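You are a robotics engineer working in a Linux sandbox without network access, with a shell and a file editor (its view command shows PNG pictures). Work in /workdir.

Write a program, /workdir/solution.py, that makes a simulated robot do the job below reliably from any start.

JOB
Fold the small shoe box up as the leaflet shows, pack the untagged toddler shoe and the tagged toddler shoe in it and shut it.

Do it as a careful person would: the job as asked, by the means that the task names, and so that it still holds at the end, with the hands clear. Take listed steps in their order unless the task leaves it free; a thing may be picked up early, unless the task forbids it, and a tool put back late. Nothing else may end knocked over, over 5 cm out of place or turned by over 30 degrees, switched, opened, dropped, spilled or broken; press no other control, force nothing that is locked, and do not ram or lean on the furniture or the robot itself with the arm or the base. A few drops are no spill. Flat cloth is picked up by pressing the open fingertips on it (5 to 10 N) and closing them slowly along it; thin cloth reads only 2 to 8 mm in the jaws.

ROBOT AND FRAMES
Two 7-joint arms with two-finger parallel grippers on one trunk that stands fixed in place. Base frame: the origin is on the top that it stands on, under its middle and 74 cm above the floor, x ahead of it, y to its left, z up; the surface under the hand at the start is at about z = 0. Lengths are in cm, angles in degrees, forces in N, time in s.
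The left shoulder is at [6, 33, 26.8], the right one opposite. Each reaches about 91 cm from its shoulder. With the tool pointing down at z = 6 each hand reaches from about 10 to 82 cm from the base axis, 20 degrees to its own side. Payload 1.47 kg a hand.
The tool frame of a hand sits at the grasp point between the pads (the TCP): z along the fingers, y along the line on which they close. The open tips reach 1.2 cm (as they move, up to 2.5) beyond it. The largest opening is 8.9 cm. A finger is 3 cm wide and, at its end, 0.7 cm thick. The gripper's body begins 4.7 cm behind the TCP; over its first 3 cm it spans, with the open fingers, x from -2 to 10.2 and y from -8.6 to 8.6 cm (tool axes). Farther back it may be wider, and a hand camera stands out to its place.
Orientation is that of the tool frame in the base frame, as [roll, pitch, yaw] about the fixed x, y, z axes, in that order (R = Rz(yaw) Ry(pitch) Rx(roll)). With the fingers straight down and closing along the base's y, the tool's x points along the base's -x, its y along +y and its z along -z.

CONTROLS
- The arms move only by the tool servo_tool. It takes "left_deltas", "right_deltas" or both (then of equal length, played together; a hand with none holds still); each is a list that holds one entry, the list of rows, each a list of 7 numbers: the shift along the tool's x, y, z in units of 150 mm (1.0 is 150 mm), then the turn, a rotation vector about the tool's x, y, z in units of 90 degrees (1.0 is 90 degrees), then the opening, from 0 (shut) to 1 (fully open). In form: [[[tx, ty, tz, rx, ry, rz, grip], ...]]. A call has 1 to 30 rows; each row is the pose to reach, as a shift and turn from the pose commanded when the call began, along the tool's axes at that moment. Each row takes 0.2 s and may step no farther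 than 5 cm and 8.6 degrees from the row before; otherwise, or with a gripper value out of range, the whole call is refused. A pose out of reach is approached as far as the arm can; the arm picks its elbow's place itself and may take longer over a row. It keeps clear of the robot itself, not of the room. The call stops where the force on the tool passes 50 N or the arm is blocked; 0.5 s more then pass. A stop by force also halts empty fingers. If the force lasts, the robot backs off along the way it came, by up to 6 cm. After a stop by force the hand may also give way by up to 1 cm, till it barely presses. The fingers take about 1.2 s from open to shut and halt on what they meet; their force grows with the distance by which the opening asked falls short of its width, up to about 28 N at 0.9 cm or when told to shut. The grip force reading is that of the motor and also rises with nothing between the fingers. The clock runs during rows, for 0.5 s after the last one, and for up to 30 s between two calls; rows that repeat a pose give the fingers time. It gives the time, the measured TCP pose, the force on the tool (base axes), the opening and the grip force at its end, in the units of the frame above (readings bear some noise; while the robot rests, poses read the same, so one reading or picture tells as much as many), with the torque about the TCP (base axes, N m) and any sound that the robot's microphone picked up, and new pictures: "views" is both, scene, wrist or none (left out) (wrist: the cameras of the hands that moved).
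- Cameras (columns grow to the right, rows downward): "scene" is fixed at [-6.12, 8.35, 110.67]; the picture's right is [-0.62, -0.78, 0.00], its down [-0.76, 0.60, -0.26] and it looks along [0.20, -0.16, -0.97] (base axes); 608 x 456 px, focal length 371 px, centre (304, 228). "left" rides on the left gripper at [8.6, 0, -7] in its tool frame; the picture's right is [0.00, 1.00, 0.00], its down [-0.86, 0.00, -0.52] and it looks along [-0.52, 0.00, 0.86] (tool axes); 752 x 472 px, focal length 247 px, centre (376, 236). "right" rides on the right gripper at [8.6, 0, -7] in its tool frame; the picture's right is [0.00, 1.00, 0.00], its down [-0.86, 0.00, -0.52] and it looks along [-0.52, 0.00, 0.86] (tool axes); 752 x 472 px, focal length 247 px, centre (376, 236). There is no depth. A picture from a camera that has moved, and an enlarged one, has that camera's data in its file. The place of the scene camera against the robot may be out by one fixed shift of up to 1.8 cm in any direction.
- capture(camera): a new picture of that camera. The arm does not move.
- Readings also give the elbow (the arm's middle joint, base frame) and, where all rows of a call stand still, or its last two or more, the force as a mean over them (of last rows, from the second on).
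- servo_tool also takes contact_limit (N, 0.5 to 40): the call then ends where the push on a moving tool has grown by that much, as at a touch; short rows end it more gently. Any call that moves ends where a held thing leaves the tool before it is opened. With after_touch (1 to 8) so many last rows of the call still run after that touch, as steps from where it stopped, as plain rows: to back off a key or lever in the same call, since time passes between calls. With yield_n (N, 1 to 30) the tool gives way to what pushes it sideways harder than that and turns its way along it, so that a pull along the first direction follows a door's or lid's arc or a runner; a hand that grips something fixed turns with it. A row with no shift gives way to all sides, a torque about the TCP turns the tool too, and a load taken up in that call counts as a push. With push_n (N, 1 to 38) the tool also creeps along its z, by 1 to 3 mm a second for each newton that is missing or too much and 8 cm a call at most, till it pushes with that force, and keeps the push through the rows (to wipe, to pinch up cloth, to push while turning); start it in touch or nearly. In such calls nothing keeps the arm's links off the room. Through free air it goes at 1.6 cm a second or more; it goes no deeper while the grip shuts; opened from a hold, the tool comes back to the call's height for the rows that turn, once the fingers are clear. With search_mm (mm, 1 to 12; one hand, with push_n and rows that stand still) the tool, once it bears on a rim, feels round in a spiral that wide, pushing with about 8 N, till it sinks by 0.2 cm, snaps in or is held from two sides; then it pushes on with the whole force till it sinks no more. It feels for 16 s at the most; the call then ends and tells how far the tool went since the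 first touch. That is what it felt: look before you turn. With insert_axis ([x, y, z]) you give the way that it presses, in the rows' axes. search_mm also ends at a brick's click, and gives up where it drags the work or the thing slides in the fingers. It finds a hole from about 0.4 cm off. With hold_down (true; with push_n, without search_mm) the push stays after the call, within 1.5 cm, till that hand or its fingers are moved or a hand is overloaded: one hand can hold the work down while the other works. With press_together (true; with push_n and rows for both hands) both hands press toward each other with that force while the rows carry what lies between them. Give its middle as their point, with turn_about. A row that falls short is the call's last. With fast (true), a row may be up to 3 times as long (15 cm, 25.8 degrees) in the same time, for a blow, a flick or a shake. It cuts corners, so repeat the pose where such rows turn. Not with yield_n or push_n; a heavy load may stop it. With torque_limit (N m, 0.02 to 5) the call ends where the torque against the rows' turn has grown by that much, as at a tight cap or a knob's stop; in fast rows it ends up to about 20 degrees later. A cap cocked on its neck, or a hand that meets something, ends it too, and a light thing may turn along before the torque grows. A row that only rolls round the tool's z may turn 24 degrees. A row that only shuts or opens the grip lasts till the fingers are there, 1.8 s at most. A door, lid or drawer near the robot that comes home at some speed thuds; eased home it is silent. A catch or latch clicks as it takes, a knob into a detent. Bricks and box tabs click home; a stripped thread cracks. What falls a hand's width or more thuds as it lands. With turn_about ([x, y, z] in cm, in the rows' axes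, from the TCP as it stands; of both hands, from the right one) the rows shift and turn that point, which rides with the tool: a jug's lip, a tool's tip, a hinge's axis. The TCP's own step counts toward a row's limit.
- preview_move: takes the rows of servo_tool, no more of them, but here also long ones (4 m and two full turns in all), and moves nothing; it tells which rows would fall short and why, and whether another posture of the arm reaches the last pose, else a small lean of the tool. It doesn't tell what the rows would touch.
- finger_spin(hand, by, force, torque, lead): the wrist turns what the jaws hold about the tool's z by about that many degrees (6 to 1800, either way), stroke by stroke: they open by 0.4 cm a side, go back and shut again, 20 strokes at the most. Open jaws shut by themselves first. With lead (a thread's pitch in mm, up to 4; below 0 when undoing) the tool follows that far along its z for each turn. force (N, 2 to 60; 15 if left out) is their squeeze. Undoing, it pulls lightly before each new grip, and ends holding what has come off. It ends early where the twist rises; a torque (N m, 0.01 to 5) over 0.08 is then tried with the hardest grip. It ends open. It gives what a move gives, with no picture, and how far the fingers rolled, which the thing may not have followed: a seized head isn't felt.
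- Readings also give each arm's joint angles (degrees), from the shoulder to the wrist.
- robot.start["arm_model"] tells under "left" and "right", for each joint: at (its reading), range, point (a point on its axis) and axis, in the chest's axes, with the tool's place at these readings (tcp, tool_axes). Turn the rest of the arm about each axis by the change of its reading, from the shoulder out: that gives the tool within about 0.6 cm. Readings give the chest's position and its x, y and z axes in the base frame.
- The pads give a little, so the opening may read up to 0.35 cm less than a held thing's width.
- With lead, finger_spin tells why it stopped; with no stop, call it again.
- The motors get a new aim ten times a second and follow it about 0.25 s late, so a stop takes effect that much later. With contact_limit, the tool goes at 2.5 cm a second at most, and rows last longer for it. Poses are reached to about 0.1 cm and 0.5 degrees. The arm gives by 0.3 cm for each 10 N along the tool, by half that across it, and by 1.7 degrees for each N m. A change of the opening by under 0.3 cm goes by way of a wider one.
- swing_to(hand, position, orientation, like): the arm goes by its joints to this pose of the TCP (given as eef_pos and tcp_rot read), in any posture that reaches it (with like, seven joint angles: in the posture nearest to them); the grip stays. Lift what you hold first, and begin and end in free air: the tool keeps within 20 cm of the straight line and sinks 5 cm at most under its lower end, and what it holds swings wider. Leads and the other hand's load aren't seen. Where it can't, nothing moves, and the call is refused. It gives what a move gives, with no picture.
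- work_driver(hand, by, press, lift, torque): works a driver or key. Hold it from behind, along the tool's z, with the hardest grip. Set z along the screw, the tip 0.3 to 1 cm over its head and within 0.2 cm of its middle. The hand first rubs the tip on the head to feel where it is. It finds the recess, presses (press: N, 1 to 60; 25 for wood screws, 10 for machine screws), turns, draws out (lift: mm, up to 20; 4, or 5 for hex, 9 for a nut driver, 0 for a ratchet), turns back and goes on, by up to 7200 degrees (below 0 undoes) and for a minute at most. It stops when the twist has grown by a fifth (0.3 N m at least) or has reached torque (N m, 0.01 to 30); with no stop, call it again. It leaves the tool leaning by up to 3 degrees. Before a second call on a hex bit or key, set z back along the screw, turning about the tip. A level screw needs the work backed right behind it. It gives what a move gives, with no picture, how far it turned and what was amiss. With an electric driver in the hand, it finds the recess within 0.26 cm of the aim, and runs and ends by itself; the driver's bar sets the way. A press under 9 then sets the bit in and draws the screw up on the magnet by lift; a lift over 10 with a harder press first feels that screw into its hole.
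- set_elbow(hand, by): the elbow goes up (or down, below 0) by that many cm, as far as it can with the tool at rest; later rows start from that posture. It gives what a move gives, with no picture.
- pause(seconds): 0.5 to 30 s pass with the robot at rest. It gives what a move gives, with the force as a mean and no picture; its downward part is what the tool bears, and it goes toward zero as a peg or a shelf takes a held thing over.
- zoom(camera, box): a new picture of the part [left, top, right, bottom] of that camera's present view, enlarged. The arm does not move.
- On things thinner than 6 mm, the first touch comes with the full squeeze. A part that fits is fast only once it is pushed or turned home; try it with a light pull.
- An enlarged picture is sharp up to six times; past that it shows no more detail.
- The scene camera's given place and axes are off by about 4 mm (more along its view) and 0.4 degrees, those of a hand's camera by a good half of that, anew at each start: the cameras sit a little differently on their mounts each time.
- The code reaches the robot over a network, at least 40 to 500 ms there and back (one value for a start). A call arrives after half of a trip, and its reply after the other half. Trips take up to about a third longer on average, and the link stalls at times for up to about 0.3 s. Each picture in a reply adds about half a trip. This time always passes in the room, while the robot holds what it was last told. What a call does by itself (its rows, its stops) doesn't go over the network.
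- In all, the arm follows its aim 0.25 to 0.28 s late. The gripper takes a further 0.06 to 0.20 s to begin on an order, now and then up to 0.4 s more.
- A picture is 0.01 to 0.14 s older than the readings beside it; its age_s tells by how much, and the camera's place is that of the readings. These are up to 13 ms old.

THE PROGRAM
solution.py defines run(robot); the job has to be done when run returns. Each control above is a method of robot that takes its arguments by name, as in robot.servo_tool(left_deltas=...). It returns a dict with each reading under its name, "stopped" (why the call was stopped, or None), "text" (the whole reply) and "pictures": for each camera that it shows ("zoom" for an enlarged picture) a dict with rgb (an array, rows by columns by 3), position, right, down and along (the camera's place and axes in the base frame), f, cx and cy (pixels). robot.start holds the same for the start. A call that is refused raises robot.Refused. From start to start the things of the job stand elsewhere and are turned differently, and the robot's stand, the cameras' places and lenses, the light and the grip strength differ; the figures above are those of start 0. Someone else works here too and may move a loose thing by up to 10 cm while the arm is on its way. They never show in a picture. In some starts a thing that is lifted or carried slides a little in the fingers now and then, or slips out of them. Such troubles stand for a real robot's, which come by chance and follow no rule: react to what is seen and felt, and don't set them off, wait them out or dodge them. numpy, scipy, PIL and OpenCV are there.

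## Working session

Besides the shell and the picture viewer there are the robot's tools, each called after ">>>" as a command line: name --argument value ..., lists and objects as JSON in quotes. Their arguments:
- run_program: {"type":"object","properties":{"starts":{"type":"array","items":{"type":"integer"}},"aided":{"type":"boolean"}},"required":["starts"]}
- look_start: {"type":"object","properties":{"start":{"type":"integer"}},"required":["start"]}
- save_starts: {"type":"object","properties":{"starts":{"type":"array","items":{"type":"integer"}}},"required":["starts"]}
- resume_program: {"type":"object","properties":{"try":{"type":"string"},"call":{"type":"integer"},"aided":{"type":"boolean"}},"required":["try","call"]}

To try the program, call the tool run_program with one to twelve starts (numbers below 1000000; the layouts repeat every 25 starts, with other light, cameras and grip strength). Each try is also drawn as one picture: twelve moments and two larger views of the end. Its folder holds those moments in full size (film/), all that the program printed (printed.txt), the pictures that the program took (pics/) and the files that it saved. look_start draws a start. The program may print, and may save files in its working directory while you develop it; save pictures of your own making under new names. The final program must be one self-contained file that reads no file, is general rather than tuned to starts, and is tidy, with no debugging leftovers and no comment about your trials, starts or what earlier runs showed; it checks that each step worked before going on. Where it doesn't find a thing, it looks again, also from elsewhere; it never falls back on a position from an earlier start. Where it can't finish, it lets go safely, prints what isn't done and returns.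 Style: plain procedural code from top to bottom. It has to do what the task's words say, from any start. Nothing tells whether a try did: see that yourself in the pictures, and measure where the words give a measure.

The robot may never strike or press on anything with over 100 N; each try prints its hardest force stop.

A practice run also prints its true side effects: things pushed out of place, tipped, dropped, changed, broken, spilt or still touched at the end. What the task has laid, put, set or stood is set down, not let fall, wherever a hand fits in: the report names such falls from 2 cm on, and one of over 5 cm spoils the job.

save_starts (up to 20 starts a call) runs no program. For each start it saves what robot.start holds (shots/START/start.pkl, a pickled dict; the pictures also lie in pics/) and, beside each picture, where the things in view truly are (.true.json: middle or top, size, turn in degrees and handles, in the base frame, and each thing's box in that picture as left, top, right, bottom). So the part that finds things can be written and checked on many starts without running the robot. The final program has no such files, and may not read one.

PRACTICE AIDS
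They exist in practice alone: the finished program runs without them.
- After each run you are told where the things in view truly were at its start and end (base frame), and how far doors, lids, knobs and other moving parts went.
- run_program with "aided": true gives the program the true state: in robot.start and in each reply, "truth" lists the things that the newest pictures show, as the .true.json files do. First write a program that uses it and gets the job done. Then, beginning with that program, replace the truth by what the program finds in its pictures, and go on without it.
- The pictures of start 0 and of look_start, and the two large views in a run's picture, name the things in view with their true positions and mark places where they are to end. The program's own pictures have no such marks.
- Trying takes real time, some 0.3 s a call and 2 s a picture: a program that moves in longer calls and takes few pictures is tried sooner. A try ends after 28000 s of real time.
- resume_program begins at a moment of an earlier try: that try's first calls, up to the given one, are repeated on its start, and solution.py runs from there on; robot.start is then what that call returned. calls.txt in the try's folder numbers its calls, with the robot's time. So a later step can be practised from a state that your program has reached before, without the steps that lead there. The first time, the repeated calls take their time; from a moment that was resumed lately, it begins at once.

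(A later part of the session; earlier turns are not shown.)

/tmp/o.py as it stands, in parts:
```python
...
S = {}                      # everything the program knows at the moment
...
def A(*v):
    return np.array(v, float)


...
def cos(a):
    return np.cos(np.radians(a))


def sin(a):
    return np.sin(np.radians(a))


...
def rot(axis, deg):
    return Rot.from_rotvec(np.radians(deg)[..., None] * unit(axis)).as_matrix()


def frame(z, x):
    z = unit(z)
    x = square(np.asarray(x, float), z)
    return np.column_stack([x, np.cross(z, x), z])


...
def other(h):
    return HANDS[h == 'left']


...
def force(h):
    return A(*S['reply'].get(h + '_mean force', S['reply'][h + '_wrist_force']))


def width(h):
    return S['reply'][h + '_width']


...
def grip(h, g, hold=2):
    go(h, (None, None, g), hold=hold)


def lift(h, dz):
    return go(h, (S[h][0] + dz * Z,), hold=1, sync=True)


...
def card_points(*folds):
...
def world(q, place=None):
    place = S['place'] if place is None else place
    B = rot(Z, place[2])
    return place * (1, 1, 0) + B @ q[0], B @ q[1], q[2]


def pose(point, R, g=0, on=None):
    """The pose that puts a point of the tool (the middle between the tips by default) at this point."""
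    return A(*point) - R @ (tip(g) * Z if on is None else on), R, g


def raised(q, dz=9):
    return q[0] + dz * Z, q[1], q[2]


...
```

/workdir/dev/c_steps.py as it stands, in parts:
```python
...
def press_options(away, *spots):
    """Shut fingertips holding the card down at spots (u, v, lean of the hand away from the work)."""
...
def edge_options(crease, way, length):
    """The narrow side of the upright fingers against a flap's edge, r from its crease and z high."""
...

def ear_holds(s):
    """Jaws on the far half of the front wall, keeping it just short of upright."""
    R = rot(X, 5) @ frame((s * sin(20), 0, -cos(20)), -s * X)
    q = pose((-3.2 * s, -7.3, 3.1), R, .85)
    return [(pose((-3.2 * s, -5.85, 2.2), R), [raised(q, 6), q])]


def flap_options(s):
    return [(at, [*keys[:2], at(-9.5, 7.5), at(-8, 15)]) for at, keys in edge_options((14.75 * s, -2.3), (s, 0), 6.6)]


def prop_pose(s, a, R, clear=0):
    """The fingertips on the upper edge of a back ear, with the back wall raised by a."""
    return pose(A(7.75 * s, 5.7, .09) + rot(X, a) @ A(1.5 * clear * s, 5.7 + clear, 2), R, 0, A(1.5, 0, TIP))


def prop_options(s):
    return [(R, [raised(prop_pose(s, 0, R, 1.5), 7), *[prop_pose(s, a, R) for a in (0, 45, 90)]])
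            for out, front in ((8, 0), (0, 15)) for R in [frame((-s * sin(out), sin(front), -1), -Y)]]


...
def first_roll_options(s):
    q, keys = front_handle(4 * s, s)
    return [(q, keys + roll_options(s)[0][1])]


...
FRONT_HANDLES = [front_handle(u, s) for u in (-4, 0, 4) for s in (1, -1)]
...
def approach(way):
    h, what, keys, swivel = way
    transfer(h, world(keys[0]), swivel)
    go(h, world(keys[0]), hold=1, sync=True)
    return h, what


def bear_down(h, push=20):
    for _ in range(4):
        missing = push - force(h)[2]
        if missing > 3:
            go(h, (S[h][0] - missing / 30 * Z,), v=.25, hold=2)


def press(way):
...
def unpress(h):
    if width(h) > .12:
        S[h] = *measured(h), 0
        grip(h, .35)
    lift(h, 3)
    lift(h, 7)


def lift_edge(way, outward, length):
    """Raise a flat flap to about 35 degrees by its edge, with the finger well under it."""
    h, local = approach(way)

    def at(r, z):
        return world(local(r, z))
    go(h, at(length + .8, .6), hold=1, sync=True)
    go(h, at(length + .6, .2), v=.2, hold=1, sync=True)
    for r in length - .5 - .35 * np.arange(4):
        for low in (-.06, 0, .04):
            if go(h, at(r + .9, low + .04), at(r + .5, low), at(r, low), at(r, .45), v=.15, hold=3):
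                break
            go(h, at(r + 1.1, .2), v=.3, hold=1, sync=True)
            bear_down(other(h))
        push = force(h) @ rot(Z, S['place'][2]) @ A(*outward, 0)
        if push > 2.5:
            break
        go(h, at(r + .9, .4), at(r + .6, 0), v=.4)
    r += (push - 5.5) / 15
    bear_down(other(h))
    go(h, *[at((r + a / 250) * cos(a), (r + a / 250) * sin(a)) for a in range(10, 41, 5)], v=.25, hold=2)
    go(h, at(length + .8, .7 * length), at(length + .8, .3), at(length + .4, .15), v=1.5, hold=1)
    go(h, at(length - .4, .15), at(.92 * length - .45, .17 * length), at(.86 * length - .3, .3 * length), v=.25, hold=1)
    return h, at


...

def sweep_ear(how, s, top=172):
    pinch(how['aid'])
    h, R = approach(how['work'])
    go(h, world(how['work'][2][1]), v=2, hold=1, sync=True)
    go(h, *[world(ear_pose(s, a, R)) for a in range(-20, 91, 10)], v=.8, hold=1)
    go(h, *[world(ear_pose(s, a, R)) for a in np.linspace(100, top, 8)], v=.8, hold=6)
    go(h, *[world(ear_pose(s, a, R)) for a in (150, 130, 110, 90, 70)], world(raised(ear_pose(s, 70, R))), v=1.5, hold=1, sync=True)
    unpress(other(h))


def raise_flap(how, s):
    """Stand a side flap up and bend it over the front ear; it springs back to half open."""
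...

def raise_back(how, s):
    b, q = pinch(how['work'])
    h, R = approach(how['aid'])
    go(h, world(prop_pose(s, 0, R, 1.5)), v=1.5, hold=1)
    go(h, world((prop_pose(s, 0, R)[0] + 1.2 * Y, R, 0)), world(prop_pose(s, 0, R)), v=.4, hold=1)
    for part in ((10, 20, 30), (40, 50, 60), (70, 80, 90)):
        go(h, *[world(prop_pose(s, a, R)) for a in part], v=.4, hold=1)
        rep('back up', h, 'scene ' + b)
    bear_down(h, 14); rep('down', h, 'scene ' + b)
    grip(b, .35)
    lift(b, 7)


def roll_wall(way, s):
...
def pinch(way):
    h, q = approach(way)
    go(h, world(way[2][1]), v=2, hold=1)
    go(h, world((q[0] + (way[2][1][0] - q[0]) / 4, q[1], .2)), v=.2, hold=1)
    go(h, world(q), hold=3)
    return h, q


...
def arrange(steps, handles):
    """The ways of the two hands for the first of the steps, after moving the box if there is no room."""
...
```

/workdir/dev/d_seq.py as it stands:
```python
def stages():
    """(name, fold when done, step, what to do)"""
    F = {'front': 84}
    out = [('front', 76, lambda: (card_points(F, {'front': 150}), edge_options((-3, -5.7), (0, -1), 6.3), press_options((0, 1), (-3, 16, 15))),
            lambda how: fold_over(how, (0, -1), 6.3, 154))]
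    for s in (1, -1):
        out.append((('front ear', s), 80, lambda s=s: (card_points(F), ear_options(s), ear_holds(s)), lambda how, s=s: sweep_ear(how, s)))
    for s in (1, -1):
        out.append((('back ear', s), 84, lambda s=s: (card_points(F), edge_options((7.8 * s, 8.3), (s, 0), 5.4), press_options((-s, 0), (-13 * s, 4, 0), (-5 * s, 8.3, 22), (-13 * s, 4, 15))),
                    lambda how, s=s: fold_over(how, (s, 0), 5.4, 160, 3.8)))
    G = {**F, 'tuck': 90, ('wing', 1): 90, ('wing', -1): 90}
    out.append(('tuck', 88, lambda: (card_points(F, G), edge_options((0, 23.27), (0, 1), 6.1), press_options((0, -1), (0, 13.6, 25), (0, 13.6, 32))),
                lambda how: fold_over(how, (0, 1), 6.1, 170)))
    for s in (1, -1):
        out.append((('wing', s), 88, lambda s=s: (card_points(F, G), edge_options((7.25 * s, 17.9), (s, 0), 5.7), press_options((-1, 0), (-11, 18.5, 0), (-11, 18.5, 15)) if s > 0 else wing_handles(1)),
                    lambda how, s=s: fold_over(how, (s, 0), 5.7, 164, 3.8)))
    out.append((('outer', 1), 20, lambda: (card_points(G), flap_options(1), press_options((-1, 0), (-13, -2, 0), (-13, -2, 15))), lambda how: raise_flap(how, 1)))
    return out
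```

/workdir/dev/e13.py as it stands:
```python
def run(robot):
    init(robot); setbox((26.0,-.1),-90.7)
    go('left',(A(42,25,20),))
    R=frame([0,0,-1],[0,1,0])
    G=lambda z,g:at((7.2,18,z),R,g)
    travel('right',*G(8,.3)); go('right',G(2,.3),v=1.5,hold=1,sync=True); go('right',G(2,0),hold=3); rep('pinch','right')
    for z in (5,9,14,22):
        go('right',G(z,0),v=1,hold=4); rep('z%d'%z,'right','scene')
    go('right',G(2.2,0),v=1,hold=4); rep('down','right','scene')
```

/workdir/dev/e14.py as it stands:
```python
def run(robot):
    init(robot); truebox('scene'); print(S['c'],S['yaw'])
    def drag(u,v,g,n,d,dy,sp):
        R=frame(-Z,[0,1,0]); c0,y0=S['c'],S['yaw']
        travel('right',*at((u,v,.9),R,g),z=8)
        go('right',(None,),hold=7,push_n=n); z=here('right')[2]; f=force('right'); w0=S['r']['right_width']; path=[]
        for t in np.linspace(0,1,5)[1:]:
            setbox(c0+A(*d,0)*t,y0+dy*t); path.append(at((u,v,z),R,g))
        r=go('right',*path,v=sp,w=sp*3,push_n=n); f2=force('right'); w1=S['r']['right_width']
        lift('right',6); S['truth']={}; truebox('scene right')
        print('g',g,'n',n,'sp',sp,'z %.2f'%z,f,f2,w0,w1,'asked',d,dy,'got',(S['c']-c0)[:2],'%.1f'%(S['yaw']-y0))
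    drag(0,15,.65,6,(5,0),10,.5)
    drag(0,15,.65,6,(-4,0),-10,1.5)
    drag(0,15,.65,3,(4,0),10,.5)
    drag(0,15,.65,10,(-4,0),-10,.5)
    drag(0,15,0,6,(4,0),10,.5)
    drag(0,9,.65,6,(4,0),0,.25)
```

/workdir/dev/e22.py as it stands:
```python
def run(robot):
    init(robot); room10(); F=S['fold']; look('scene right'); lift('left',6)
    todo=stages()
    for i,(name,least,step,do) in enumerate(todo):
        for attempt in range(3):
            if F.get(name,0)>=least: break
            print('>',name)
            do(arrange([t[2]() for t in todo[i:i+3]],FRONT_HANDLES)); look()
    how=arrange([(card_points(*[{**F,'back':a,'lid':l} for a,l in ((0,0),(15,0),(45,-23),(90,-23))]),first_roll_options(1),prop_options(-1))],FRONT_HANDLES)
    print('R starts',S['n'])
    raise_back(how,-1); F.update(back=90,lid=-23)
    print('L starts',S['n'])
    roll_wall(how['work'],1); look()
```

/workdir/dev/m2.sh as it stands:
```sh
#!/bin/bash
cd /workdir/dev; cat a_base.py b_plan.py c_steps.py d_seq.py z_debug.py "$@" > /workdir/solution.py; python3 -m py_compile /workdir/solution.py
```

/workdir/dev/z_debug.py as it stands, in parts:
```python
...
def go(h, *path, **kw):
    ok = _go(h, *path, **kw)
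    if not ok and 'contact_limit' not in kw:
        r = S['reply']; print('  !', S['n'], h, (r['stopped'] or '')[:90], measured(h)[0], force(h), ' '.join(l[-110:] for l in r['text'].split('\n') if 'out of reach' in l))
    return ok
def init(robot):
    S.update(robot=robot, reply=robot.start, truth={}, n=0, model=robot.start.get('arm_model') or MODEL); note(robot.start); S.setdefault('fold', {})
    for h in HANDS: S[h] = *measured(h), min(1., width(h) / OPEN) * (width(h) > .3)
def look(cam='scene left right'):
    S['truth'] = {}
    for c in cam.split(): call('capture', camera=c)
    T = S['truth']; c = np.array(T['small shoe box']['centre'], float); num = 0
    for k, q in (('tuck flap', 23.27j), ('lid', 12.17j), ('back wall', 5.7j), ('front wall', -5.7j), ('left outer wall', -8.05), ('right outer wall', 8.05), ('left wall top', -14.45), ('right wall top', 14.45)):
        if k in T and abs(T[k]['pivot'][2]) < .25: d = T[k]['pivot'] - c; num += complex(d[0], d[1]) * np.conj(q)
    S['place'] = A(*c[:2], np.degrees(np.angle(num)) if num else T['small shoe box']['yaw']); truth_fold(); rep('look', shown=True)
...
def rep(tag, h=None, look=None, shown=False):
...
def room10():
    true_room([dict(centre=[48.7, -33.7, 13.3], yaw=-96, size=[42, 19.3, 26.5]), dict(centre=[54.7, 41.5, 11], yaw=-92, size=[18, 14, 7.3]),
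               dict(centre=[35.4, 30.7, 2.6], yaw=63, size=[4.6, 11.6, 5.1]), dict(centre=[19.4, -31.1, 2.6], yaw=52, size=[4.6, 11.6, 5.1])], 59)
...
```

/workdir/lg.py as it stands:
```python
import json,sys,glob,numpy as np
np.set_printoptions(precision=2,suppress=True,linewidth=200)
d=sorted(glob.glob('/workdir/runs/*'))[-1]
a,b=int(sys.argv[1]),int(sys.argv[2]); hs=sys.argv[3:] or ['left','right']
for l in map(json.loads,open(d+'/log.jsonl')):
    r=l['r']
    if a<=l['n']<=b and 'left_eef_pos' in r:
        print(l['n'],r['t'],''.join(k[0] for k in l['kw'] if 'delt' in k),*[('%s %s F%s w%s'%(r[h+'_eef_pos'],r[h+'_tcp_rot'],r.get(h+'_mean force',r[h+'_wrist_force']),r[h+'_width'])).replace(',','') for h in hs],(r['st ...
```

```bash
cd /workdir && for r in 030 036 039; do echo == $r; grep -A9 "^def raise_flap" runs/${r}_start10/solution.py; grep -n "flap\|riw" runs/${r}_start10/printed.txt | head -5 | cut -c1-200; done; grep -B1 -A8 "flap" dev/e13.py dev/e14.py | head -50 | cut -c1-220; python3 lg.py 382 450 right | awk 'NR%1==0' | grep " r " | cut -c1-110 | head -30
```

```text
== 030
def raise_flap(how, s):
    """Stand a side flap up and bend it over the front ear; it springs back to half open."""
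    press(how['aid'])
    h, at = lift_edge(how['work'], (s, 0), 6.6)
    rep('lifted', h, 'scene ' + h)
    for path in (((17.2, 5.8), (13.4, 8.3)), ((9, 9), (6.5, 8.5)), ((5, 7.2),)):
        go(h, *[at(u - 14.75, z) for u, z in path], v=.8, hold=2)
        rep('flap', h, 'scene ' + h)
    go(h, at(-8, 9), at(-5.5, 11), at(-4, 15), v=1.5, hold=1, sync=True)
    unpress(other(h))
== 036
def raise_flap(how, s):
    """Stand a side flap up and bend it over the front ear; it springs back to half open."""
    press(how['aid'])
    h, at = lift_edge(how['work'], (s, 0), 6.6)
    go(h, *[at(u - 14.75, z) for u, z in ((17.2, 5.8), (13.4, 8.3), (9, 9), (6.5, 8.5), (5, 7.2))], v=.8, hold=8)
    rep('flap', h, 'scene ' + h)
    go(h, at(-8, 9), at(-5.5, 11), at(-4, 15), v=1.5, hold=1, sync=True)
    unpress(other(h))


1: 1 look box[31.9, 2.2, 0.1] 101.0 t0 bw=90 fw=84 lbe=90 lfe=86 rbe=90 rfe=90 riw=127 row=90 rwt=53
2: 1 start p[ 7.87 -1.32 2.49] F[ 2.7 -2.  0.7] w0.64 box[31.9, 2.2, 0.1] 101.0 t0 bw=90 fw=84 lbe=90 lfe=86 rbe=90 rfe=90 riw=127 row=90 rwt=53
3: 4 down p[ 7.74 -1.39 2.41] F[ 6.3 0.4 10.3] w0.64 box[31.9, 2.1, 0.1] 100.0 t0 bw=90 fw=84 lbe=90 lfe=86 rbe=90 rfe=90 riw=126 row=90 rwt=54
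4: 7 down p[ 7.67 -1.38 2.39] F[14.  6.2 28.6] w0.58 box[31.9, 2.0, 0.1] 100.0 t0 bw=90 fw=84 lbe=90 lfe=86 rbe=90 rfe=90 riw=125 row=90 rwt=55
5: 10 down p[ 7.54 -1.58 2.16] F[14.1 5. 34.2] w0.63 box[32.0, 1.9, 0.1] 100.0 t0 bw=90 fw=84 lbe=91 lfe=86 rbe=90 rfe=90 riw=124 row=90 rwt=55
== 039
def raise_flap(how, s):
    """Stand a side flap up and bend it over the front ear; it springs back to half open."""
    press(how['aid'])
    h, at = lift_edge(how['work'], (s, 0), 6.6)
    go(h, *[at(u - 14.75, z) for u, z in ((17.2, 5.8), (13.4, 8.3), (9, 9), (6.5, 8.5), (5, 7.2))], v=.8, hold=8)
    rep('flap', h, 'scene ' + h)
    go(h, at(-8, 9), at(-5.5, 11), at(-4, 15), v=1.5, hold=1, sync=True)
    unpress(other(h))


25:202 flap p[ 6.51 -0.99 7.14] F[0.5 0.3 0.8] w0.00 box[23.9, 2.1, 0.1] -80.0 t0 fw=85 lbe=93 lfe=89 rbe=93 rfe=89 riw=96 row=66 rwt=11
26:210 look box[23.9, 2.1, 0.1] -80.0 t0 fw=85 lbe=93 lfe=89 rbe=93 rfe=89 riw=52 row=32
28:226 look box[26.0, -6.0, 0.1] 70.0 t0 fw=85 lbe=93 lfe=89 rbe=93 rfe=89 riw=52 row=32
30:244 back up p[-7.71 11.3  5.22] F[ 0.1 3. -0.2] w0.00 box[26.2, -6.1, 0.1] 71.0 t0 bw=9 fw=90 lbe=94 lfe=89 lid=-3 rbe=93 rfe=89 riw=52 row=32
31:247 back up p[-7.68 8.25 6.74] F[-0.4 5.7 4.6] w0.00 box[26.4, -6.2, 0.2] 71.0 t0 bw=32 fw=91 lbe=96 lfe=89 lid=-34 rbe=93 rfe=89 riw=52 row=32
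389 805.9 r [12.52 12.41 12.44] [-179.9 -0.1 -170.5] F[-1.1 0.1 -0.5] w0.0 
390 807.3 r [12.43 12.5 3.0] [179.9 0.3 -170.4] F[-0.6 0.6 0.1] w0.0 
391 808.7 r [12.7 12.46 2.66] [-180.0 -0.1 -170.4] F[0.3 -0.5 -0.1] w0.0 
392 812.7 r [13.85 12.69 2.86] [-180.0 0.0 -170.4] F[0.12 -0.3 0.18] w0.0 
393 814.4 r [13.21 12.57 2.49] [-180.0 -0.1 -170.4] F[-0.1 -0.1 0.6] w0.0 
394 818.0 r [14.13 12.79 2.9] [-180.0 0.0 -170.4] F[0.04 0.23 0.01] w0.0 
395 819.8 r [13.62 12.6 2.44] [-180.0 -0.1 -170.4] F[0.2 0.4 -0.8] w0.0 
396 823.4 r [14.56 12.77 2.8] [-180.0 0.0 -170.4] F[-0.11 0.45 0.34] w0.0 
397 825.2 r [13.85 12.61 2.46] [-180.0 -0.1 -170.4] F[0.0 -0.2 -0.3] w0.0 
398 828.8 r [14.93 12.8 2.88] [-180.0 0.0 -170.4] F[0.0 -0.01 0.18] w0.0 
399 830.5 r [14.3 12.7 2.44] [-180.0 -0.1 -170.4] F[-0.3 -0.1 0.3] w0.0 
400 835.1 r [16.23 12.97 5.56] [-180.0 0.0 -170.4] F[0.11 0.08 0.06] w0.0 
401 837.3 r [12.93 12.58 2.56] [-180.0 -0.1 -170.4] F[-0.2 -0.1 0.2] w0.0 
402 840.8 r [14.54 12.83 4.45] [-180.0 0.0 -170.4] F[-0.3 0.2 0.3] w0.0 
403 847.4 r [29.48 15.28 9.6] [-180.0 0.0 -170.4] F[0.02 0.06 0.14] w0.0 
404 848.8 r [29.48 15.29 9.61] [-180.0 0.0 -170.4] F[0.02 0.02 0.18] w0.0 
405 851.3 r [23.89 14.21 17.41] [-180.0 0.0 -170.4] F[-0.3 0.9 -0.3] w0.0 
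428 882.4 r [12.52 12.46 12.44] [179.9 0.1 -170.6] F[0.3 -0.4 0.0] w0.0 
429 883.8 r [12.38 12.25 2.97] [-179.8 -0.3 -170.6] F[0.0 0.5 0.7] w0.0 
430 885.2 r [12.71 12.58 2.66] [180.0 0.1 -170.6] F[-0.1 -0.8 0.0] w0.0 
431 889.3 r [13.83 12.76 2.87] [-180.0 0.2 -170.1] F[-0.03 -0.08 0.08] w0.0 
432 890.9 r [13.18 12.65 2.45] [-180.0 0.1 -170.1] F[-0.8 0.1 1.7] w0.0 
433 894.5 r [14.19 12.79 2.86] [-180.0 0.2 -170.1] F[0.12 -0.19 -0.03] w0.0 
434 896.1 r [13.56 12.72 2.46] [-180.0 0.1 -170.1] F[0.8 -1.2 0.2] w0.0 
435 899.8 r [14.48 12.88 2.83] [-180.0 0.2 -170.1] F[0.15 -0.19 0.14] w0.0 
436 901.4 r [13.95 12.75 2.45] [-180.0 0.1 -170.1] F[0.8 0.4 0.2] w0.0 
437 905.0 r [14.78 12.94 2.9] [-180.0 0.2 -170.1] F[0.19 -0.05 -0.04] w0.0 
438 906.9 r [14.26 12.8 2.45] [-180.0 0.1 -170.1] F[-0.3 1.0 -0.1] w0.0 
440 912.7 r [16.22 13.14 5.49] [-180.0 0.2 -170.1] F[-0.06 0.01 0.1] w0.0 
441 914.9 r [12.93 12.67 2.57] [-180.0 0.1 -170.1] F[0.4 -0.5 0.4] w0.0 
```

```bash
cd /workdir && grep -h "lifted\|flap" runs/030_start10/printed.txt runs/031_start10/printed.txt runs/032_start10/printed.txt| sed 's/box.*t0//' | cut -c1-200 | tail -12; grep -n "outer wall turns\|inner wall turns\|wall top turns" -o -r runs/041_start10/*.txt | head; python3 - <<'EOF'
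import json
for r in ('039','041'):
    L=[json.loads(l) for l in open(f'/workdir/runs/{r}_start10/log.jsonl')]
    rng={'039':(193,203),'041':(357,367)}[r]
    for e in L:
        if rng[0]<=e['n']<=rng[1] and e['name']=='servo_tool':
            h='left' if 'left_deltas' in e['kw'] else 'right'; x=e['r']
            print(r,e['n'],h,len(e['kw'][h+'_deltas'][0]),x[h+'_eef_pos'],x.get(h+'_mean force'))
EOF
```

```text
146 lifted p[21.99 -1.12 2. ] F[ 9.4 -0.8 3.7] w0.01  fw=56 lbe=90 lfe=88 rbe=91 rfe=87 riw=17 rwt=12
149 flap p[15.02 -1.04 8.28] F[0.5 0.2 0.3] w0.01 box[24.3, 3.4, 0.2] -93.0 t1 fw=56 lbe=90 lfe=88 rbe=91 rfe=87 riw=24 row=26 rwt=45
152 flap p[ 8.05 -1.06 8.49] F[-0.2 0.4 0.7] w0.01  fw=56 lbe=90 lfe=88 rbe=91 rfe=87 riw=22 row=65 rwt=64
155 flap p[ 6.28 -0.96 7.47] F[-1.9 -0.8 5.5] w0.01  fw=56 lbe=90 lfe=88 rbe=91 rfe=99 riw=25 row=76 rwt=69
039 194 right 2 [27.22, -21.52, 12.42] None
039 195 right 4 [27.07, -21.66, 3.15] None
039 196 right 5 [27.25, -21.38, 2.66] None
039 197 right 17 [26.88, -20.6, 2.68] [1.75, -10.23, 0.53]
039 198 right 23 [26.77, -19.18, 6.63] [0.0, -0.16, 0.26]
039 199 right 7 [27.12, -21.02, 2.45] None
039 200 right 14 [26.71, -20.2, 4.23] None
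039 201 right 30 [24.17, -4.7, 9.58] [0.12, -0.16, 0.52]
039 202 right 4 [24.17, -4.7, 9.58] [0.42, -0.45, 0.79]
041 357 right 2 [12.52, 12.2, 12.41] None
041 358 right 4 [12.39, 12.32, 2.92] None
041 359 right 3 [12.52, 12.32, 2.71] None
041 360 right 17 [13.4, 12.4, 2.89] [-4.04, -1.29, -0.03]
041 361 left 3 [48.77, 18.33, 2.59] [-2.3, 2.22, 18.2]
041 362 right 23 [14.8, 12.73, 6.45] [-4.31, -2.12, 2.61]
041 363 right 7 [12.89, 12.41, 2.62] None
041 364 right 14 [14.0, 12.58, 4.48] None
041 365 right 30 [29.37, 15.28, 9.68] [0.11, 0.04, -0.21]
041 366 right 4 [29.37, 15.28, 9.69] [0.13, 0.03, 0.25]
041 367 right 9 [23.77, 14.38, 17.57] None
```

```bash
cd /workdir && ls runs/041_start10/pics | tail -64 | grep png | tr '\n' ' '; python3 lg.py 478 497 right | cut -c1-100; grep -n "" runs/041_start10/calls.txt | sed -n '384,392p' | cut -c1-120; cat sh.sh
```

```text
503_right.png 542_scene.png 543_left.png 544_right.png 559_scene.png 560_left.png 561_right.png 579_scene.png 580_left.png 582_scene.png 583_left.png 585_scene.png 586_left.png 588_scene.png 589_left.png 599_scene.png 600_left.png 602_scene.png 603_left.png 605_scene.png 606_left.png 608_scene.png 609_left.png 611_scene.png 612_left.png 614_scene.png 615_left.png 617_scene.png 618_left.png 622_scene.png 623_left.png 624_right.png 478 983.8  [28.44 -21.31 28.02] [177.2 7.9 18.1] F[0.6 0.5 0.7] w0.0 
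479 985.0  [23.64 -12.65 22.14] [-171.0 -0.8 17.1] F[0.1 0.1 -0.1] w0.0 
480 986.5  [26.76 -6.09 11.5] [-172.1 0.4 29.9] F[-0.3 -1.1 -0.7] w0.0 
481 987.5 r [26.71 -5.99 11.54] [-172.1 -0.3 30.4] F[-0.4 0.9 -0.6] w0.0 
482 989.3 r [26.7 -6.26 4.46] [-172.1 -0.1 29.9] F[0.1 1.0 -0.1] w0.0 
483 992.1 r [26.77 -3.53 4.42] [-172.2 0.1 29.9] F[-1.6 -2.0 0.3] w0.0 
484 994.8 r [28.25 -2.68 7.03] [-172.2 0.2 29.9] F[-2.5 -2.5 1.3] w0.0 
487 997.7 r [30.79 -1.17 8.73] [-172.1 0.0 29.9] F[-4.3 -6.3 9.8] w0.0 
490 1000.7 r [33.96 0.5 8.78] [-171.9 -0.4 29.7] F[0.8 -6.4 10.7] w0.0 
493 1002.3 r [33.97 0.51 8.77] [-171.9 -0.4 29.7] F[0.82 -5.19 13.13] w0.0 
496 1004.5 l [33.96 0.53 8.77] [-171.9 -0.4 29.7] F[0.82 -5.44 13.48] w0.0 
497 1005.7 l [33.98 0.55 8.79] [-171.9 -0.5 29.8] F[0.0 -4.2 12.9] w0.0 
384:384 720.1 s capture
385:385 720.3 s capture
386:386 720.5 s capture
387:387 722.6 s swing_to
388:388 724.5 s swing_to
389:389 726.5 s swing_to
390:390 727.4 s swing_to
391:391 728.8 s servo_tool
392:392 730.5 s swing_to
#!/bin/bash
# film frames of newest run -> m.png ; args: frame numbers
d=$(ls -d /workdir/runs/* | tail -1); ls $d/film | tr '\n' ' '
```

```bash
cd /workdir && cat > mont.py <<'EOF'
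import sys,glob,cv2,numpy as np
# mont.py [run] name[:x0,y0,x1,y1] ... -> m.png
a=sys.argv[1:]; d=sorted(glob.glob('/workdir/runs/*'))[-1]
if a[0].startswith('@'): d=glob.glob('/workdir/runs/%s_*'%a.pop(0)[1:])[0]
T=[]
for s in a:
    n,*c=s.split(':'); f=n if '/' in n else glob.glob(d+'/**/%s*.png'%n,recursive=True)[0]; im=cv2.imread(f)
    if c: x0,y0,x1,y1=map(int,c[0].split(',')); im=im[y0:y1,x0:x1]
    k=min(500/im.shape[1],380/im.shape[0]) if len(a)>1 else 1000/im.shape[1]; im=cv2.resize(im,None,fx=k,fy=k,interpolation=cv2.INTER_AREA if k<1 else cv2.INTER_CUBIC)
    cv2.putText(im,n[-14:],(4,14),0,.45,(255,255,0)); T.append(im)
W=max(t.shape[1] for t in T); H=max(t.shape[0] for t in T); n=min(len(T),2 if len(T)<=4 else 3)
M=np.zeros((H*((len(T)+n-1)//n),W*n,3),np.uint8)
for i,t in enumerate(T): M[i//n*H:i//n*H+t.shape[0],i%n*W:i%n*W+t.shape[1]]=t
cv2.imwrite('/workdir/m.png',M)
EOF
python3 mont.py 583_left 586_left 586_left:250,60,550,300 615_left
```

```text
(no output)
```

View /workdir/m.png

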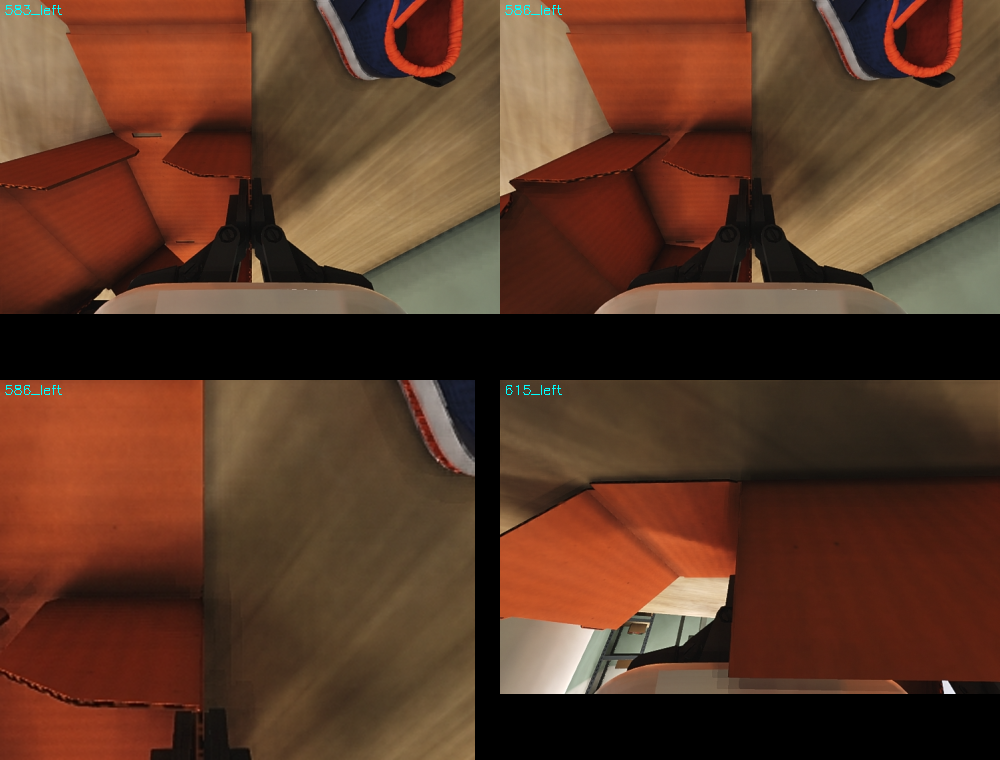

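```bash
cd /workdir/dev && python3 - <<'EOF'
s=open('c_steps.py').read()
i=s.index('def lift_edge('); j=s.index('def sweep_ear(')
s=s[:i]+'''def catch_edge(way, outward, length, pressing=True):
    """Set the finger against a flat flap's edge. Gives the radius at which it bears firmly enough to lift it."""
    h, local = approach(way)

    def at(r, z):
        return world(local(r, z))
    go(h, at(length + .8, .6), hold=1, sync=True)
    go(h, at(length + .6, .2), v=.2, hold=1, sync=True)
    for r in length - .5 - .35 * np.arange(4):
        for low in (-.06, 0, .04):
            if go(h, at(r + .9, low + .04), at(r + .5, low), at(r, low), at(r, .45), v=.15, hold=3):
                break
            go(h, at(r + 1.1, .2), v=.3, hold=1, sync=True)
            if pressing:
                bear_down(other(h))
        push = force(h) @ rot(Z, S['place'][2]) @ A(*outward, 0)
        if push > 2.5:
            break
        go(h, at(r + .9, .4), at(r + .6, 0), v=.4)
    return h, at, r + (push - 5.5) / 15


def fold_over(how, outward, length, top, r=4.3):
    """Fold a flat flap right over, so that it springs back to about upright."""
    press(how['aid'])
    h, at, edge = catch_edge(how['work'], outward, length)

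    def arc(r, a):
        return at(r * cos(a), r * sin(a))
    bear_down(other(h))
    go(h, *[arc(edge + a / 250, a) for a in range(10, 46, 5)], v=.25, hold=2)
    go(h, at(length + .8, .75 * length), at(length + .8, .3), at(length + .4, .15), v=1.5, hold=1)
    go(h, at(length - .4, .15), at(.92 * length - .45, .17 * length), at(.86 * length - .3, .3 * length), v=.25, hold=1)
    go(h, *[arc(r, a) for a in np.linspace(42, top, 13)], v=.8, hold=16)
    go(h, arc(r, 140), arc(r + .3, 110), arc(r + 1.5, 70), at(2, 9), v=1.5, hold=1, sync=True)
    unpress(other(h))


'''+s[j:]
i=s.index('def raise_flap('); j=s.index('def raise_back(')
s=s[:i]+'''def raise_flap(how, s):
    """Stand a side flap up in one piece and bend it over the front ear; it springs back to half open."""
    pinch(how['aid'])
    h, at, edge = catch_edge(how['work'], (s, 0), 6.6, False)
    rep('caught', h, 'scene ' + h)
    for part in (range(3, 16, 3), range(18, 40, 3), range(42, 64, 3)):
        go(h, *[at(r * cos(a) - 6.7, r * sin(a)) for a in part for r in [edge + 6.7 - np.interp(a, (0, 12, 40, 63), (0, .25, .3, 1))]], v=.35, hold=1)
        rep('arc', h, 'scene ' + h)
    for part in (((10.5, 9.3), (8.6, 7.5)), ((7.3, 7.4),), ((6, 7.3), (4.2, 6.8))):
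        go(h, *[at(u - 14.75, z) for u, z in part], v=.5, hold=4)
        rep('bent', h, 'scene ' + h)
    go(h, at(-8, 8.5), at(-5.5, 11), at(-3, 15), v=1.5, hold=1, sync=True)
    unpress(other(h))


'''+s[j:]
s=s.replace('''def ear_holds(s):
    """Jaws on the far half of the front wall, keeping it just short of upright."""
    R = rot(X, 5) @ frame((s * sin(20), 0, -cos(20)), -s * X)
    q = pose((-3.2 * s, -7.3, 3.1), R, .85)
    return [(pose((-3.2 * s, -5.85, 2.2), R), [raised(q, 6), q])]
''','''def front_holds(s, short=0):
    """Jaws on the half of the front wall away from side s, keeping it so far short of upright."""
    R = rot(X, short) @ frame((s * sin(20), 0, -cos(20)), -s * X)
    q = pose((-3.2 * s, -7.3, 3.1), R, .85)
    return [(pose((-3.2 * s, -5.65 - 2.2 * sin(short), 2.2), R), [raised(q, 6), q])]
''')
s=s.replace("[*keys[:2], at(-9.5, 7.5), at(-8, 15)]","[*keys[:2], at(-10.5, 6.8), at(-3, 15)]")
s=s.replace('''    bear_down(h, 14); rep('down', h, 'scene ' + b)
''','''    go(h, world((prop_pose(s, 90, R)[0] - 1.1 * Y, R, 0)), v=.3, hold=2)
    bear_down(h, 14); rep('down', h, 'scene ' + b)
''')
s=s.replace("""        rep('back up', h, 'scene ' + b)
""","")
open('c_steps.py','w').write(s)
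s=open('d_seq.py').read()
s=s.replace("ear_holds(s)","front_holds(s, 5)").replace("press_options((-1, 0), (-13, -2, 0), (-13, -2, 15))), lambda how: raise_flap","front_holds(1)), lambda how: raise_flap")
open('d_seq.py','w').write(s)
s=open('e22.py').read()
s=s.replace("look('scene right'); lift('left',6)","look()").replace("range(3)","range(1+(name!=('outer',1)))")
open('e23.py','w').write(s)
EOF
./m2.sh e23.py
```

```text
(no output)
```

>>> resume_program --try "041_start10" --call 386 --aided true

```text
start 10: the program ran to its end; ended at 1116 s after 234 calls; force stops 0; side effects: none; picture: runs/042_start10/film.png
truly, at the start (base frame, cm): small shoe box middle [17.3, 7.3, 0.1], turned -100.0 degrees; untagged toddler shoe middle [35.4, 30.7, 2.6], turned 63.0 degrees; small shoe box inside top [17.7, 7.3, 0.2], turned -100.0 degrees; tagged toddler shoe middle [19.4, -31.1, 2.6], turned 52.0 degrees; small shoe box tuck flap middle [43.0, 2.8, 0.1], turned to -0.0 degrees (shut 90.0, open 0.0); small shoe box right lid wing middle [33.1, -5.3, 0.1], turned to 0.0 degrees (shut 90.0, open 0.0); small shoe box lid middle [34.7, 4.3, 0.1], turned to -0.0 degrees (shut 90.0, open 0.0); box leaflet middle [48.7, -33.7, 13.3], turned -96.0 degrees; small shoe box right back ear middle [24.1, -4.4, 0.1], turned to 0.0 degrees (shut 90.0, open 0.0); small shoe box left lid wing middle [36.5, 13.7, 0.1], turned to 0.0 degrees (shut 90.0, open 0.0); packed blue carton middle [54.7, 41.5, 11.0], turned -92.0 degrees; small shoe box back wall middle [26.1, 5.8, 0.1], turned to -0.0 degrees (shut 90.0, open 0.0); small shoe box left back ear middle [27.7, 16.0, 0.1], turned to 0.0 degrees (shut 90.0, open 0.0); packed blue carton middle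 [54.5, 42.0, 3.7], turned -87.0 degrees; small shoe box left inner wall middle [20.5, 25.2, 0.1], turned to 0.0 degrees (shut 90.0, open 0.0); small shoe box right outer wall middle [15.3, -3.8, 0.1], turned to -0.0 degrees (shut 90.0, open 0.0)
truly, at the end (base frame, cm): small shoe box middle [39.7, 9.9, 0.1], turned 131.0 degrees; untagged toddler shoe middle [35.4, 30.7, 2.6], turned 63.0 degrees; small shoe box inside top [39.4, 9.7, 0.2], turned 131.0 degrees; tagged toddler shoe middle [19.4, -31.1, 2.6], turned 52.0 degrees; small shoe box right front ear middle [37.2, 18.1, 3.4], turned to 90.5 degrees (shut 90.0, open 0.0); small shoe box right inner wall middle [31.7, 19.0, 3.4], turned to 38.7 degrees (shut 90.0, open 0.0); small shoe box front wall middle [44.3, 13.9, 3.2], turned to 83.4 degrees (shut 90.0, open 0.0); small shoe box right back ear middle [30.0, 11.7, 4.0], turned to 91.7 degrees (shut 90.0, open 0.0); small shoe box right outer wall middle [32.3, 18.4, 0.4], turned to 5.8 degrees (shut 90.0, open 0.0); small shoe box left lid wing middle [34.2, -4.2, 9.9], turned to 96.9 degrees (shut 90.0, open 0.0); small shoe box right wall top middle [30.2, 20.7, 1.0], turned to 91.2 degrees (shut 90.0, open 0.0); small shoe box left back ear middle [40.4, -0.1, 4.0], turned to 87.8 degrees (shut 90.0, open 0.0); small shoe box left front ear middle [47.6, 6.4, 3.4], turned to 89.2 degrees (shut 90.0, open 0.0); small shoe box back wall middle [33.7, 4.6, 2.3], turned to 44.2 degrees (shut 90.0, open 0.0); small shoe box tuck flap middle [26.9, -1.4, 13.0], turned to 103.4 degrees (shut 90.0, open 0.0); small shoe box right lid wing middle [24.8, 6.5, 9.9], turned to 89.7 degrees (shut 90.0, open 0.0)
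truly, parts that move: small shoe box tuck flap turns from 90 (shut) to 0 (open) degrees: -0 at the start, -0 to 172 on the way, 103.4 at the end; small shoe box right lid wing turns from 90 (shut) to 0 (open) degrees: 0 at the start, 0 to 167 on the way, 89.7 at the end; small shoe box lid turns from 90 (shut) to 0 (open) degrees: -0 at the start, -21.6 to 0.5 on the way, -21.4 at the end; small shoe box right back ear turns from 90 (shut) to 0 (open) degrees: 0 at the start, 0 to 159.9 on the way, 91.7 at the end; small shoe box left lid wing turns from 90 (shut) to 0 (open) degrees: 0 at the start, -0.1 to 168.3 on the way, 96.9 at the end; small shoe box back wall turns from 90 (shut) to 0 (open) degrees: -0 at the start, -0.2 to 91.9 on the way, 44.2 at the end; small shoe box left back ear turns from 90 (shut) to 0 (open) degrees: 0 at the start, 0 to 162.7 on the way, 87.8 at the end; small shoe box left inner wall turns from 90 (shut) to 0 (open) degrees: 0 at the start, 0 to 0.1 on the way, -0 at the end
 3 look fw=85 lbe=93 lfe=89 rbe=91 rfe=90 box[35.0, 13.9, 0.1] -170.0
> tuck
route -99.0 > 0.7 [array([  28.,   14., -170.])]
 16 look box[28.0, 14.1, 0.1] -170.0
margin [0.71] ('right', 0) ('left', -30)
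 55 look tf=103
> ('wing', 1)
margin [2.13] ('right', 0) ('left', -30)
 86 look rlw=96 box[28.3, 13.9, 0.1] -170.0
> ('wing', -1)
margin [1.06] ('left', 0) ('right', 0)
116 look llw=97 rlw=90
> ('outer', 1)
margin [0.51] ('right', 30) ('left', 0)
132 caught p[22.61 -2.31 0.39] F[ 4.6 0.8 -0. ] w0.01 fw=90 row=2 box[28.8, 14.0, 0.2] -170.0
135 arc p[21.83 -2.33 3.25] F[2.7 1.2 1.3] w0.01 riw=15 rwt=15
138 arc p[19.13 -2.33 7.86] F[-0.1 1.3 0.1] w0.01 riw=17 row=17 rwt=28 box[28.5, 14.0, 0.1] -170.0
141 arc p[14.82 -2.32 10.45] F[ 1. -0.1 1.3] w0.01 row=34 rwt=40
144 bent p[10.06 -2.32 7.49] F[ 0.3 -0.1 0.2] w0.01 row=28 rwt=96
147 bent p[ 8.69 -2.35 7.39] F[0.2 0.1 0.2] w0.01 riw=14 row=17 rwt=98
150 bent p[ 5.66 -2.44 6.72] F[-0. -0.  0.2] w0.01 riw=6 row=14 rwt=54
159 look fw=85
route -99.0 > 1.7 [array([ 40.,  10., 130.])]
174 look box[40.0, 10.0, 0.1] 130.0
margin [1.73] ('left', 30) ('right', 0)
R starts 176
197 down p[-7.77 3.57 6.23] F[-0.1 -2. 11.2] w0.01 bw=92 fw=90 lbe=89 llw=131 lid=-21 tf=107
L starts 201
208 over p[10.71 1.74 7.74] F[0.5 0.5 0.2] w8.83 riw=8 rwt=62 box[39.9, 10.0, 0.1] 131.0
211 rolled p[7.37 1.71 1.94] F[-0.3 -0.4 1.7] w3.53 rbe=99 rfe=98 riw=14 row=1 rwt=155
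214 ironed p[7.39 1.71 1.2 ] F[ 0.1 -0.1 5.9] w3.53 fw=85 rbe=106 rfe=105 riw=22
217 closed p[7.57 1.78 1.69] F[-4.  0.9 -0.2] w1.05 rbe=99 rfe=99 riw=38 rwt=141
220 pressed p[7.57 1.69 1.3 ] F[-2.9 0.3 4.2] w1.00 riw=40 rwt=138
223 squeezed p[7.71 1.68 1.27] F[ 2.1 -0.5 6.8] w0.27 rbe=93 rfe=93 riw=69 rwt=111
226 open p[7.73 1.75 2.07] F[0.2 0.3 0.1] w3.05 riw=65 rwt=115
234 look bw=44 llw=97 rfe=90 riw=39 row=6 rwt=91 tf=103
```

```bash
cd /workdir/dev && python3 - <<'EOF'
s=open('c_steps.py').read()
i=s.index('def raise_flap('); j=s.index('def raise_back(')
s=s[:i]+'''def raise_flap(how, s):
    """Take a side flap by its upright inner wall and swing the outer wall up; it springs back to half open."""
    pinch(how['aid'])
    h, q = pinch(how['work'])
    rep('pinched', h, 'scene ' + h)
    go(h, *[world(flap_pose(s, q[1], a)) for a in range(0, 79, 6)], v=.5, hold=8)
    rep('raised', h, 'scene ' + h)
    go(h, *[world(flap_pose(s, q[1], a)) for a in (65, 55, 45)], v=.8, hold=1)
    grip(h, .6)
    lift(h, 8)
    unpress(other(h))


'''+s[j:]
i=s.index('def flap_options('); j=s.index('def prop_pose(')
s=s[:i]+'''def flap_pose(s, R, a, g=0):
    return pose((s * (8 + 6.7 * cos(a)), -1.5, 3 + 6.7 * sin(a) + a / 400), R, g)


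def flap_options(s):
    return [(flap_pose(s, R, 0), [raised(q, 6), q, flap_pose(s, R, 78), raised(flap_pose(s, R, 45), 8)])
            for R in (frame(-Z, Y), frame(-Z, -Y)) for q in [raised(flap_pose(s, R, 0, .7), .8)]]


'''+s[j:]
s=s.replace('''def catch_edge(way, outward, length, pressing=True):''','''def catch_edge(way, outward, length):''').replace('''            if pressing:
                bear_down(other(h))''','''            bear_down(other(h))''')
s=s.replace('''def bear_down(h, push=20):
    for _ in range(4):''','''def bear_down(h, push=None):
    push = push or (12 if width(h) > .1 else 20)
    for _ in range(4):''')
s=s.replace("    bear_down(other(h))\n    go(h, *[arc(edge","    bear_down(other(h))\n    go(h, *[arc(edge")
open('c_steps.py','w').write(s)
s=open('d_seq.py').read()
i=s.index("    out.append((('outer', 1)")
s=s[:i]+'''    for s in (1, -1):
        H = {**G, ('inner', s): 90}
        out.append((('inner', s), 70, lambda s=s, H=H: (card_points(G, H), edge_options((14.75 * s, -2.3), (s, 0), 6.6), front_holds(s)), lambda how, s=s: fold_over(how, (s, 0), 6.6, 160)))
        out.append((('outer', s), 20, lambda s=s, H=H: (card_points(H), flap_options(s), front_holds(s)), lambda how, s=s: raise_flap(how, s)))
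    return out
'''
open('d_seq.py','w').write(s)
EOF
cat > e24.py <<'EOF'
def val(name):
    F=S['fold']; return F.get(name,0)+(F.get(('top',name[1]),0) if name[0]=='inner' else 0)+(99*(F.get(('outer',name[1]),0)>20) if name[0]=='inner' else 0)
def work(todo):
    for i,(name,least,step,do) in enumerate(todo):
        for attempt in range(2):
            if val(name)>=least: break
            print('>',name)
            do(arrange([t[2]() for t in todo[i:i+3]],FRONT_HANDLES)); look()
def run(robot):
    init(robot); room10(); F=S['fold']; look()
    todo=stages(); work(todo[:5]+todo[8:10])
    how=arrange([(card_points(*[{**F,'back':a,'lid':l} for a,l in ((0,0),(15,0),(45,-23),(90,-23))]),first_roll_options(1),prop_options(-1))],FRONT_HANDLES)
    print('R starts',S['n'])
    raise_back(how,-1); F.update(back=90,lid=-23)
    print('L starts',S['n'])
    roll_wall(how['work'],1); look()
EOF
./m2.sh e24.py
```

```text
(no output)
```

>>> resume_program --try "041_start10" --call 386 --aided true

```text
start 10: the program crashed; ended at 918 s after 118 calls; force stops 0; side effects: baby box right inner is still touched; picture: runs/043_start10/film.png
truly, at the start (base frame, cm): small shoe box middle [17.3, 7.3, 0.1], turned -100.0 degrees; untagged toddler shoe middle [35.4, 30.7, 2.6], turned 63.0 degrees; small shoe box inside top [17.7, 7.3, 0.2], turned -100.0 degrees; tagged toddler shoe middle [19.4, -31.1, 2.6], turned 52.0 degrees; small shoe box tuck flap middle [43.0, 2.8, 0.1], turned to -0.0 degrees (shut 90.0, open 0.0); small shoe box right lid wing middle [33.1, -5.3, 0.1], turned to 0.0 degrees (shut 90.0, open 0.0); small shoe box lid middle [34.7, 4.3, 0.1], turned to -0.0 degrees (shut 90.0, open 0.0); box leaflet middle [48.7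, -33.7, 13.3], turned -96.0 degrees; small shoe box right back ear middle [24.1, -4.4, 0.1], turned to 0.0 degrees (shut 90.0, open 0.0); small shoe box left lid wing middle [36.5, 13.7, 0.1], turned to 0.0 degrees (shut 90.0, open 0.0); packed blue carton middle [54.7, 41.5, 11.0], turned -92.0 degrees; small shoe box back wall middle [26.1, 5.8, 0.1], turned to -0.0 degrees (shut 90.0, open 0.0); small shoe box left back ear middle [27.7, 16.0, 0.1], turned to 0.0 degrees (shut 90.0, open 0.0); packed blue carton middle [54.5, 42.0, 3.7], turned -87.0 degrees; small shoe box left inner wall middle [20.5, 25.2, 0.1], turned to 0.0 degrees (shut 90.0, open 0.0); small shoe box right outer wall middle [15.3, -3.8, 0.1], turned to -0.0 degrees (shut 90.0, open 0.0)
truly, at the end (base frame, cm): small shoe box middle [37.2, 14.1, 0.1], turned 122.0 degrees; untagged toddler shoe middle [35.4, 30.7, 2.6], turned 63.0 degrees; small shoe box inside top [36.8, 13.9, 0.2], turned 122.0 degrees; tagged toddler shoe middle [19.4, -31.1, 2.6], turned 52.0 degrees; small shoe box right inner wall middle [34.3, 18.7, 6.2], turned to 101.4 degrees (shut 90.0, open 0.0); small shoe box right wall top middle [32.7, 21.3, 6.7], turned to 6.1 degrees (shut 90.0, open 0.0); small shoe box right outer wall middle [32.8, 21.2, 3.3], turned to 86.1 degrees (shut 90.0, open 0.0); small shoe box right back ear middle [30.2, 18.2, 3.5], turned to 105.0 degrees (shut 90.0, open 0.0); small shoe box left lid wing middle [34.5, 1.1, 11.6], turned to -1.2 degrees (shut 90.0, open 0.0); small shoe box left back ear middle [38.0, 5.6, 3.5], turned to 92.9 degrees (shut 90.0, open 0.0); small shoe box right front ear middle [36.0, 22.6, 3.4], turned to 90.6 degrees (shut 90.0, open 0.0); small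 shoe box back wall middle [31.8, 10.8, 3.3], turned to 80.5 degrees (shut 90.0, open 0.0); small shoe box right lid wing middle [24.4, 17.6, 11.7], turned to 0.3 degrees (shut 90.0, open 0.0); small shoe box left outer wall middle [43.1, 4.5, 0.1], turned to 0.0 degrees (shut 90.0, open 0.0); small shoe box left front ear middle [44.2, 9.2, 3.4], turned to 89.1 degrees (shut 90.0, open 0.0); small shoe box front wall middle [42.3, 17.2, 3.2], turned to 84.7 degrees (shut 90.0, open 0.0)
truly, parts that move: small shoe box tuck flap turns from 90 (shut) to 0 (open) degrees: -0 at the start, -0 to 99.1 on the way, 95.6 at the end; small shoe box right lid wing turns from 90 (shut) to 0 (open) degrees: 0 at the start, 0 to 0.3 on the way, 0.3 at the end; small shoe box lid turns from 90 (shut) to 0 (open) degrees: -0 at the start, -29.8 to 0.1 on the way, -28.7 at the end; small shoe box right back ear turns from 90 (shut) to 0 (open) degrees: 0 at the start, 0 to 105 on the way, 105 at the end; small shoe box left lid wing turns from 90 (shut) to 0 (open) degrees: 0 at the start, -4.7 to 0.1 on the way, -1.2 at the end; small shoe box back wall turns from 90 (shut) to 0 (open) degrees: -0 at the start, -0.2 to 88.4 on the way, 80.5 at the end; small shoe box left back ear turns from 90 (shut) to 0 (open) degrees: 0 at the start, 0 to 101.5 on the way, 92.9 at the end; small shoe box left inner wall turns from 90 (shut) to 0 (open) degrees: 0 at the start, 0 to 0 on the way, -0 at the end
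 3 look fw=85 lbe=93 lfe=89 rbe=91 rfe=90 box[35.0, 13.9, 0.1] -170.0
> ('inner', 1)
margin [1.84] ('right', 30) ('left', 0)
 33 look riw=87 rwt=3 box[35.3, 13.8, 0.1] -170.0
> ('outer', 1)
margin [2.7] ('right', 0) ('left', 0)
 51 pinched p[14.8 -1.49 2.92] F[2.2 0.3 0.3] w0.20 fw=90
 55 raised p[ 9.4 -1.45 9.63] F[ 0.7 0.2 -0.1] w0.20 riw=12 row=79 rwt=-1
 66 look fw=85 riw=44 row=40 rwt=1
route -99.0 > 1.5 [array([ 38.,  12., 120.])]
 81 look box[38.1, 12.0, 0.1] 120.0
margin [2.4] ('left', 0) ('right', 0)
R starts 83
102 down p[-7.69 3.99 6.45] F[-1.7 3.3 11.4] w0.00 bw=88 fw=90 lid=-30 box[38.3, 12.1, 0.1] 121.0
L starts 106
113 over p[10.72 1.85 7.83] F[-0.1 0.4 1.1] w8.86 riw=85 row=72 rwt=6 box[38.4, 12.2, 0.1] 122.0
116 rolled p[8.21 1.92 5.57] F[-0.9 -0.9 3.1] w6.07 bw=80 fw=85 rbe=105 riw=101 row=86 box[37.2, 14.1, 0.1] 122.0
Traceback (most recent call last):
  File "solution.py", line 841, in run
    roll_wall(how['work'],1); look()
    ~~~~~~~~~^^^^^^^^^^^^^^^
  File "solution.py", line 642, in roll_wall
    if not ok: raise Stuck('roll')
               ^^^^^^^^^^^^^^^^^^^
<run_path>.Stuck: roll
```

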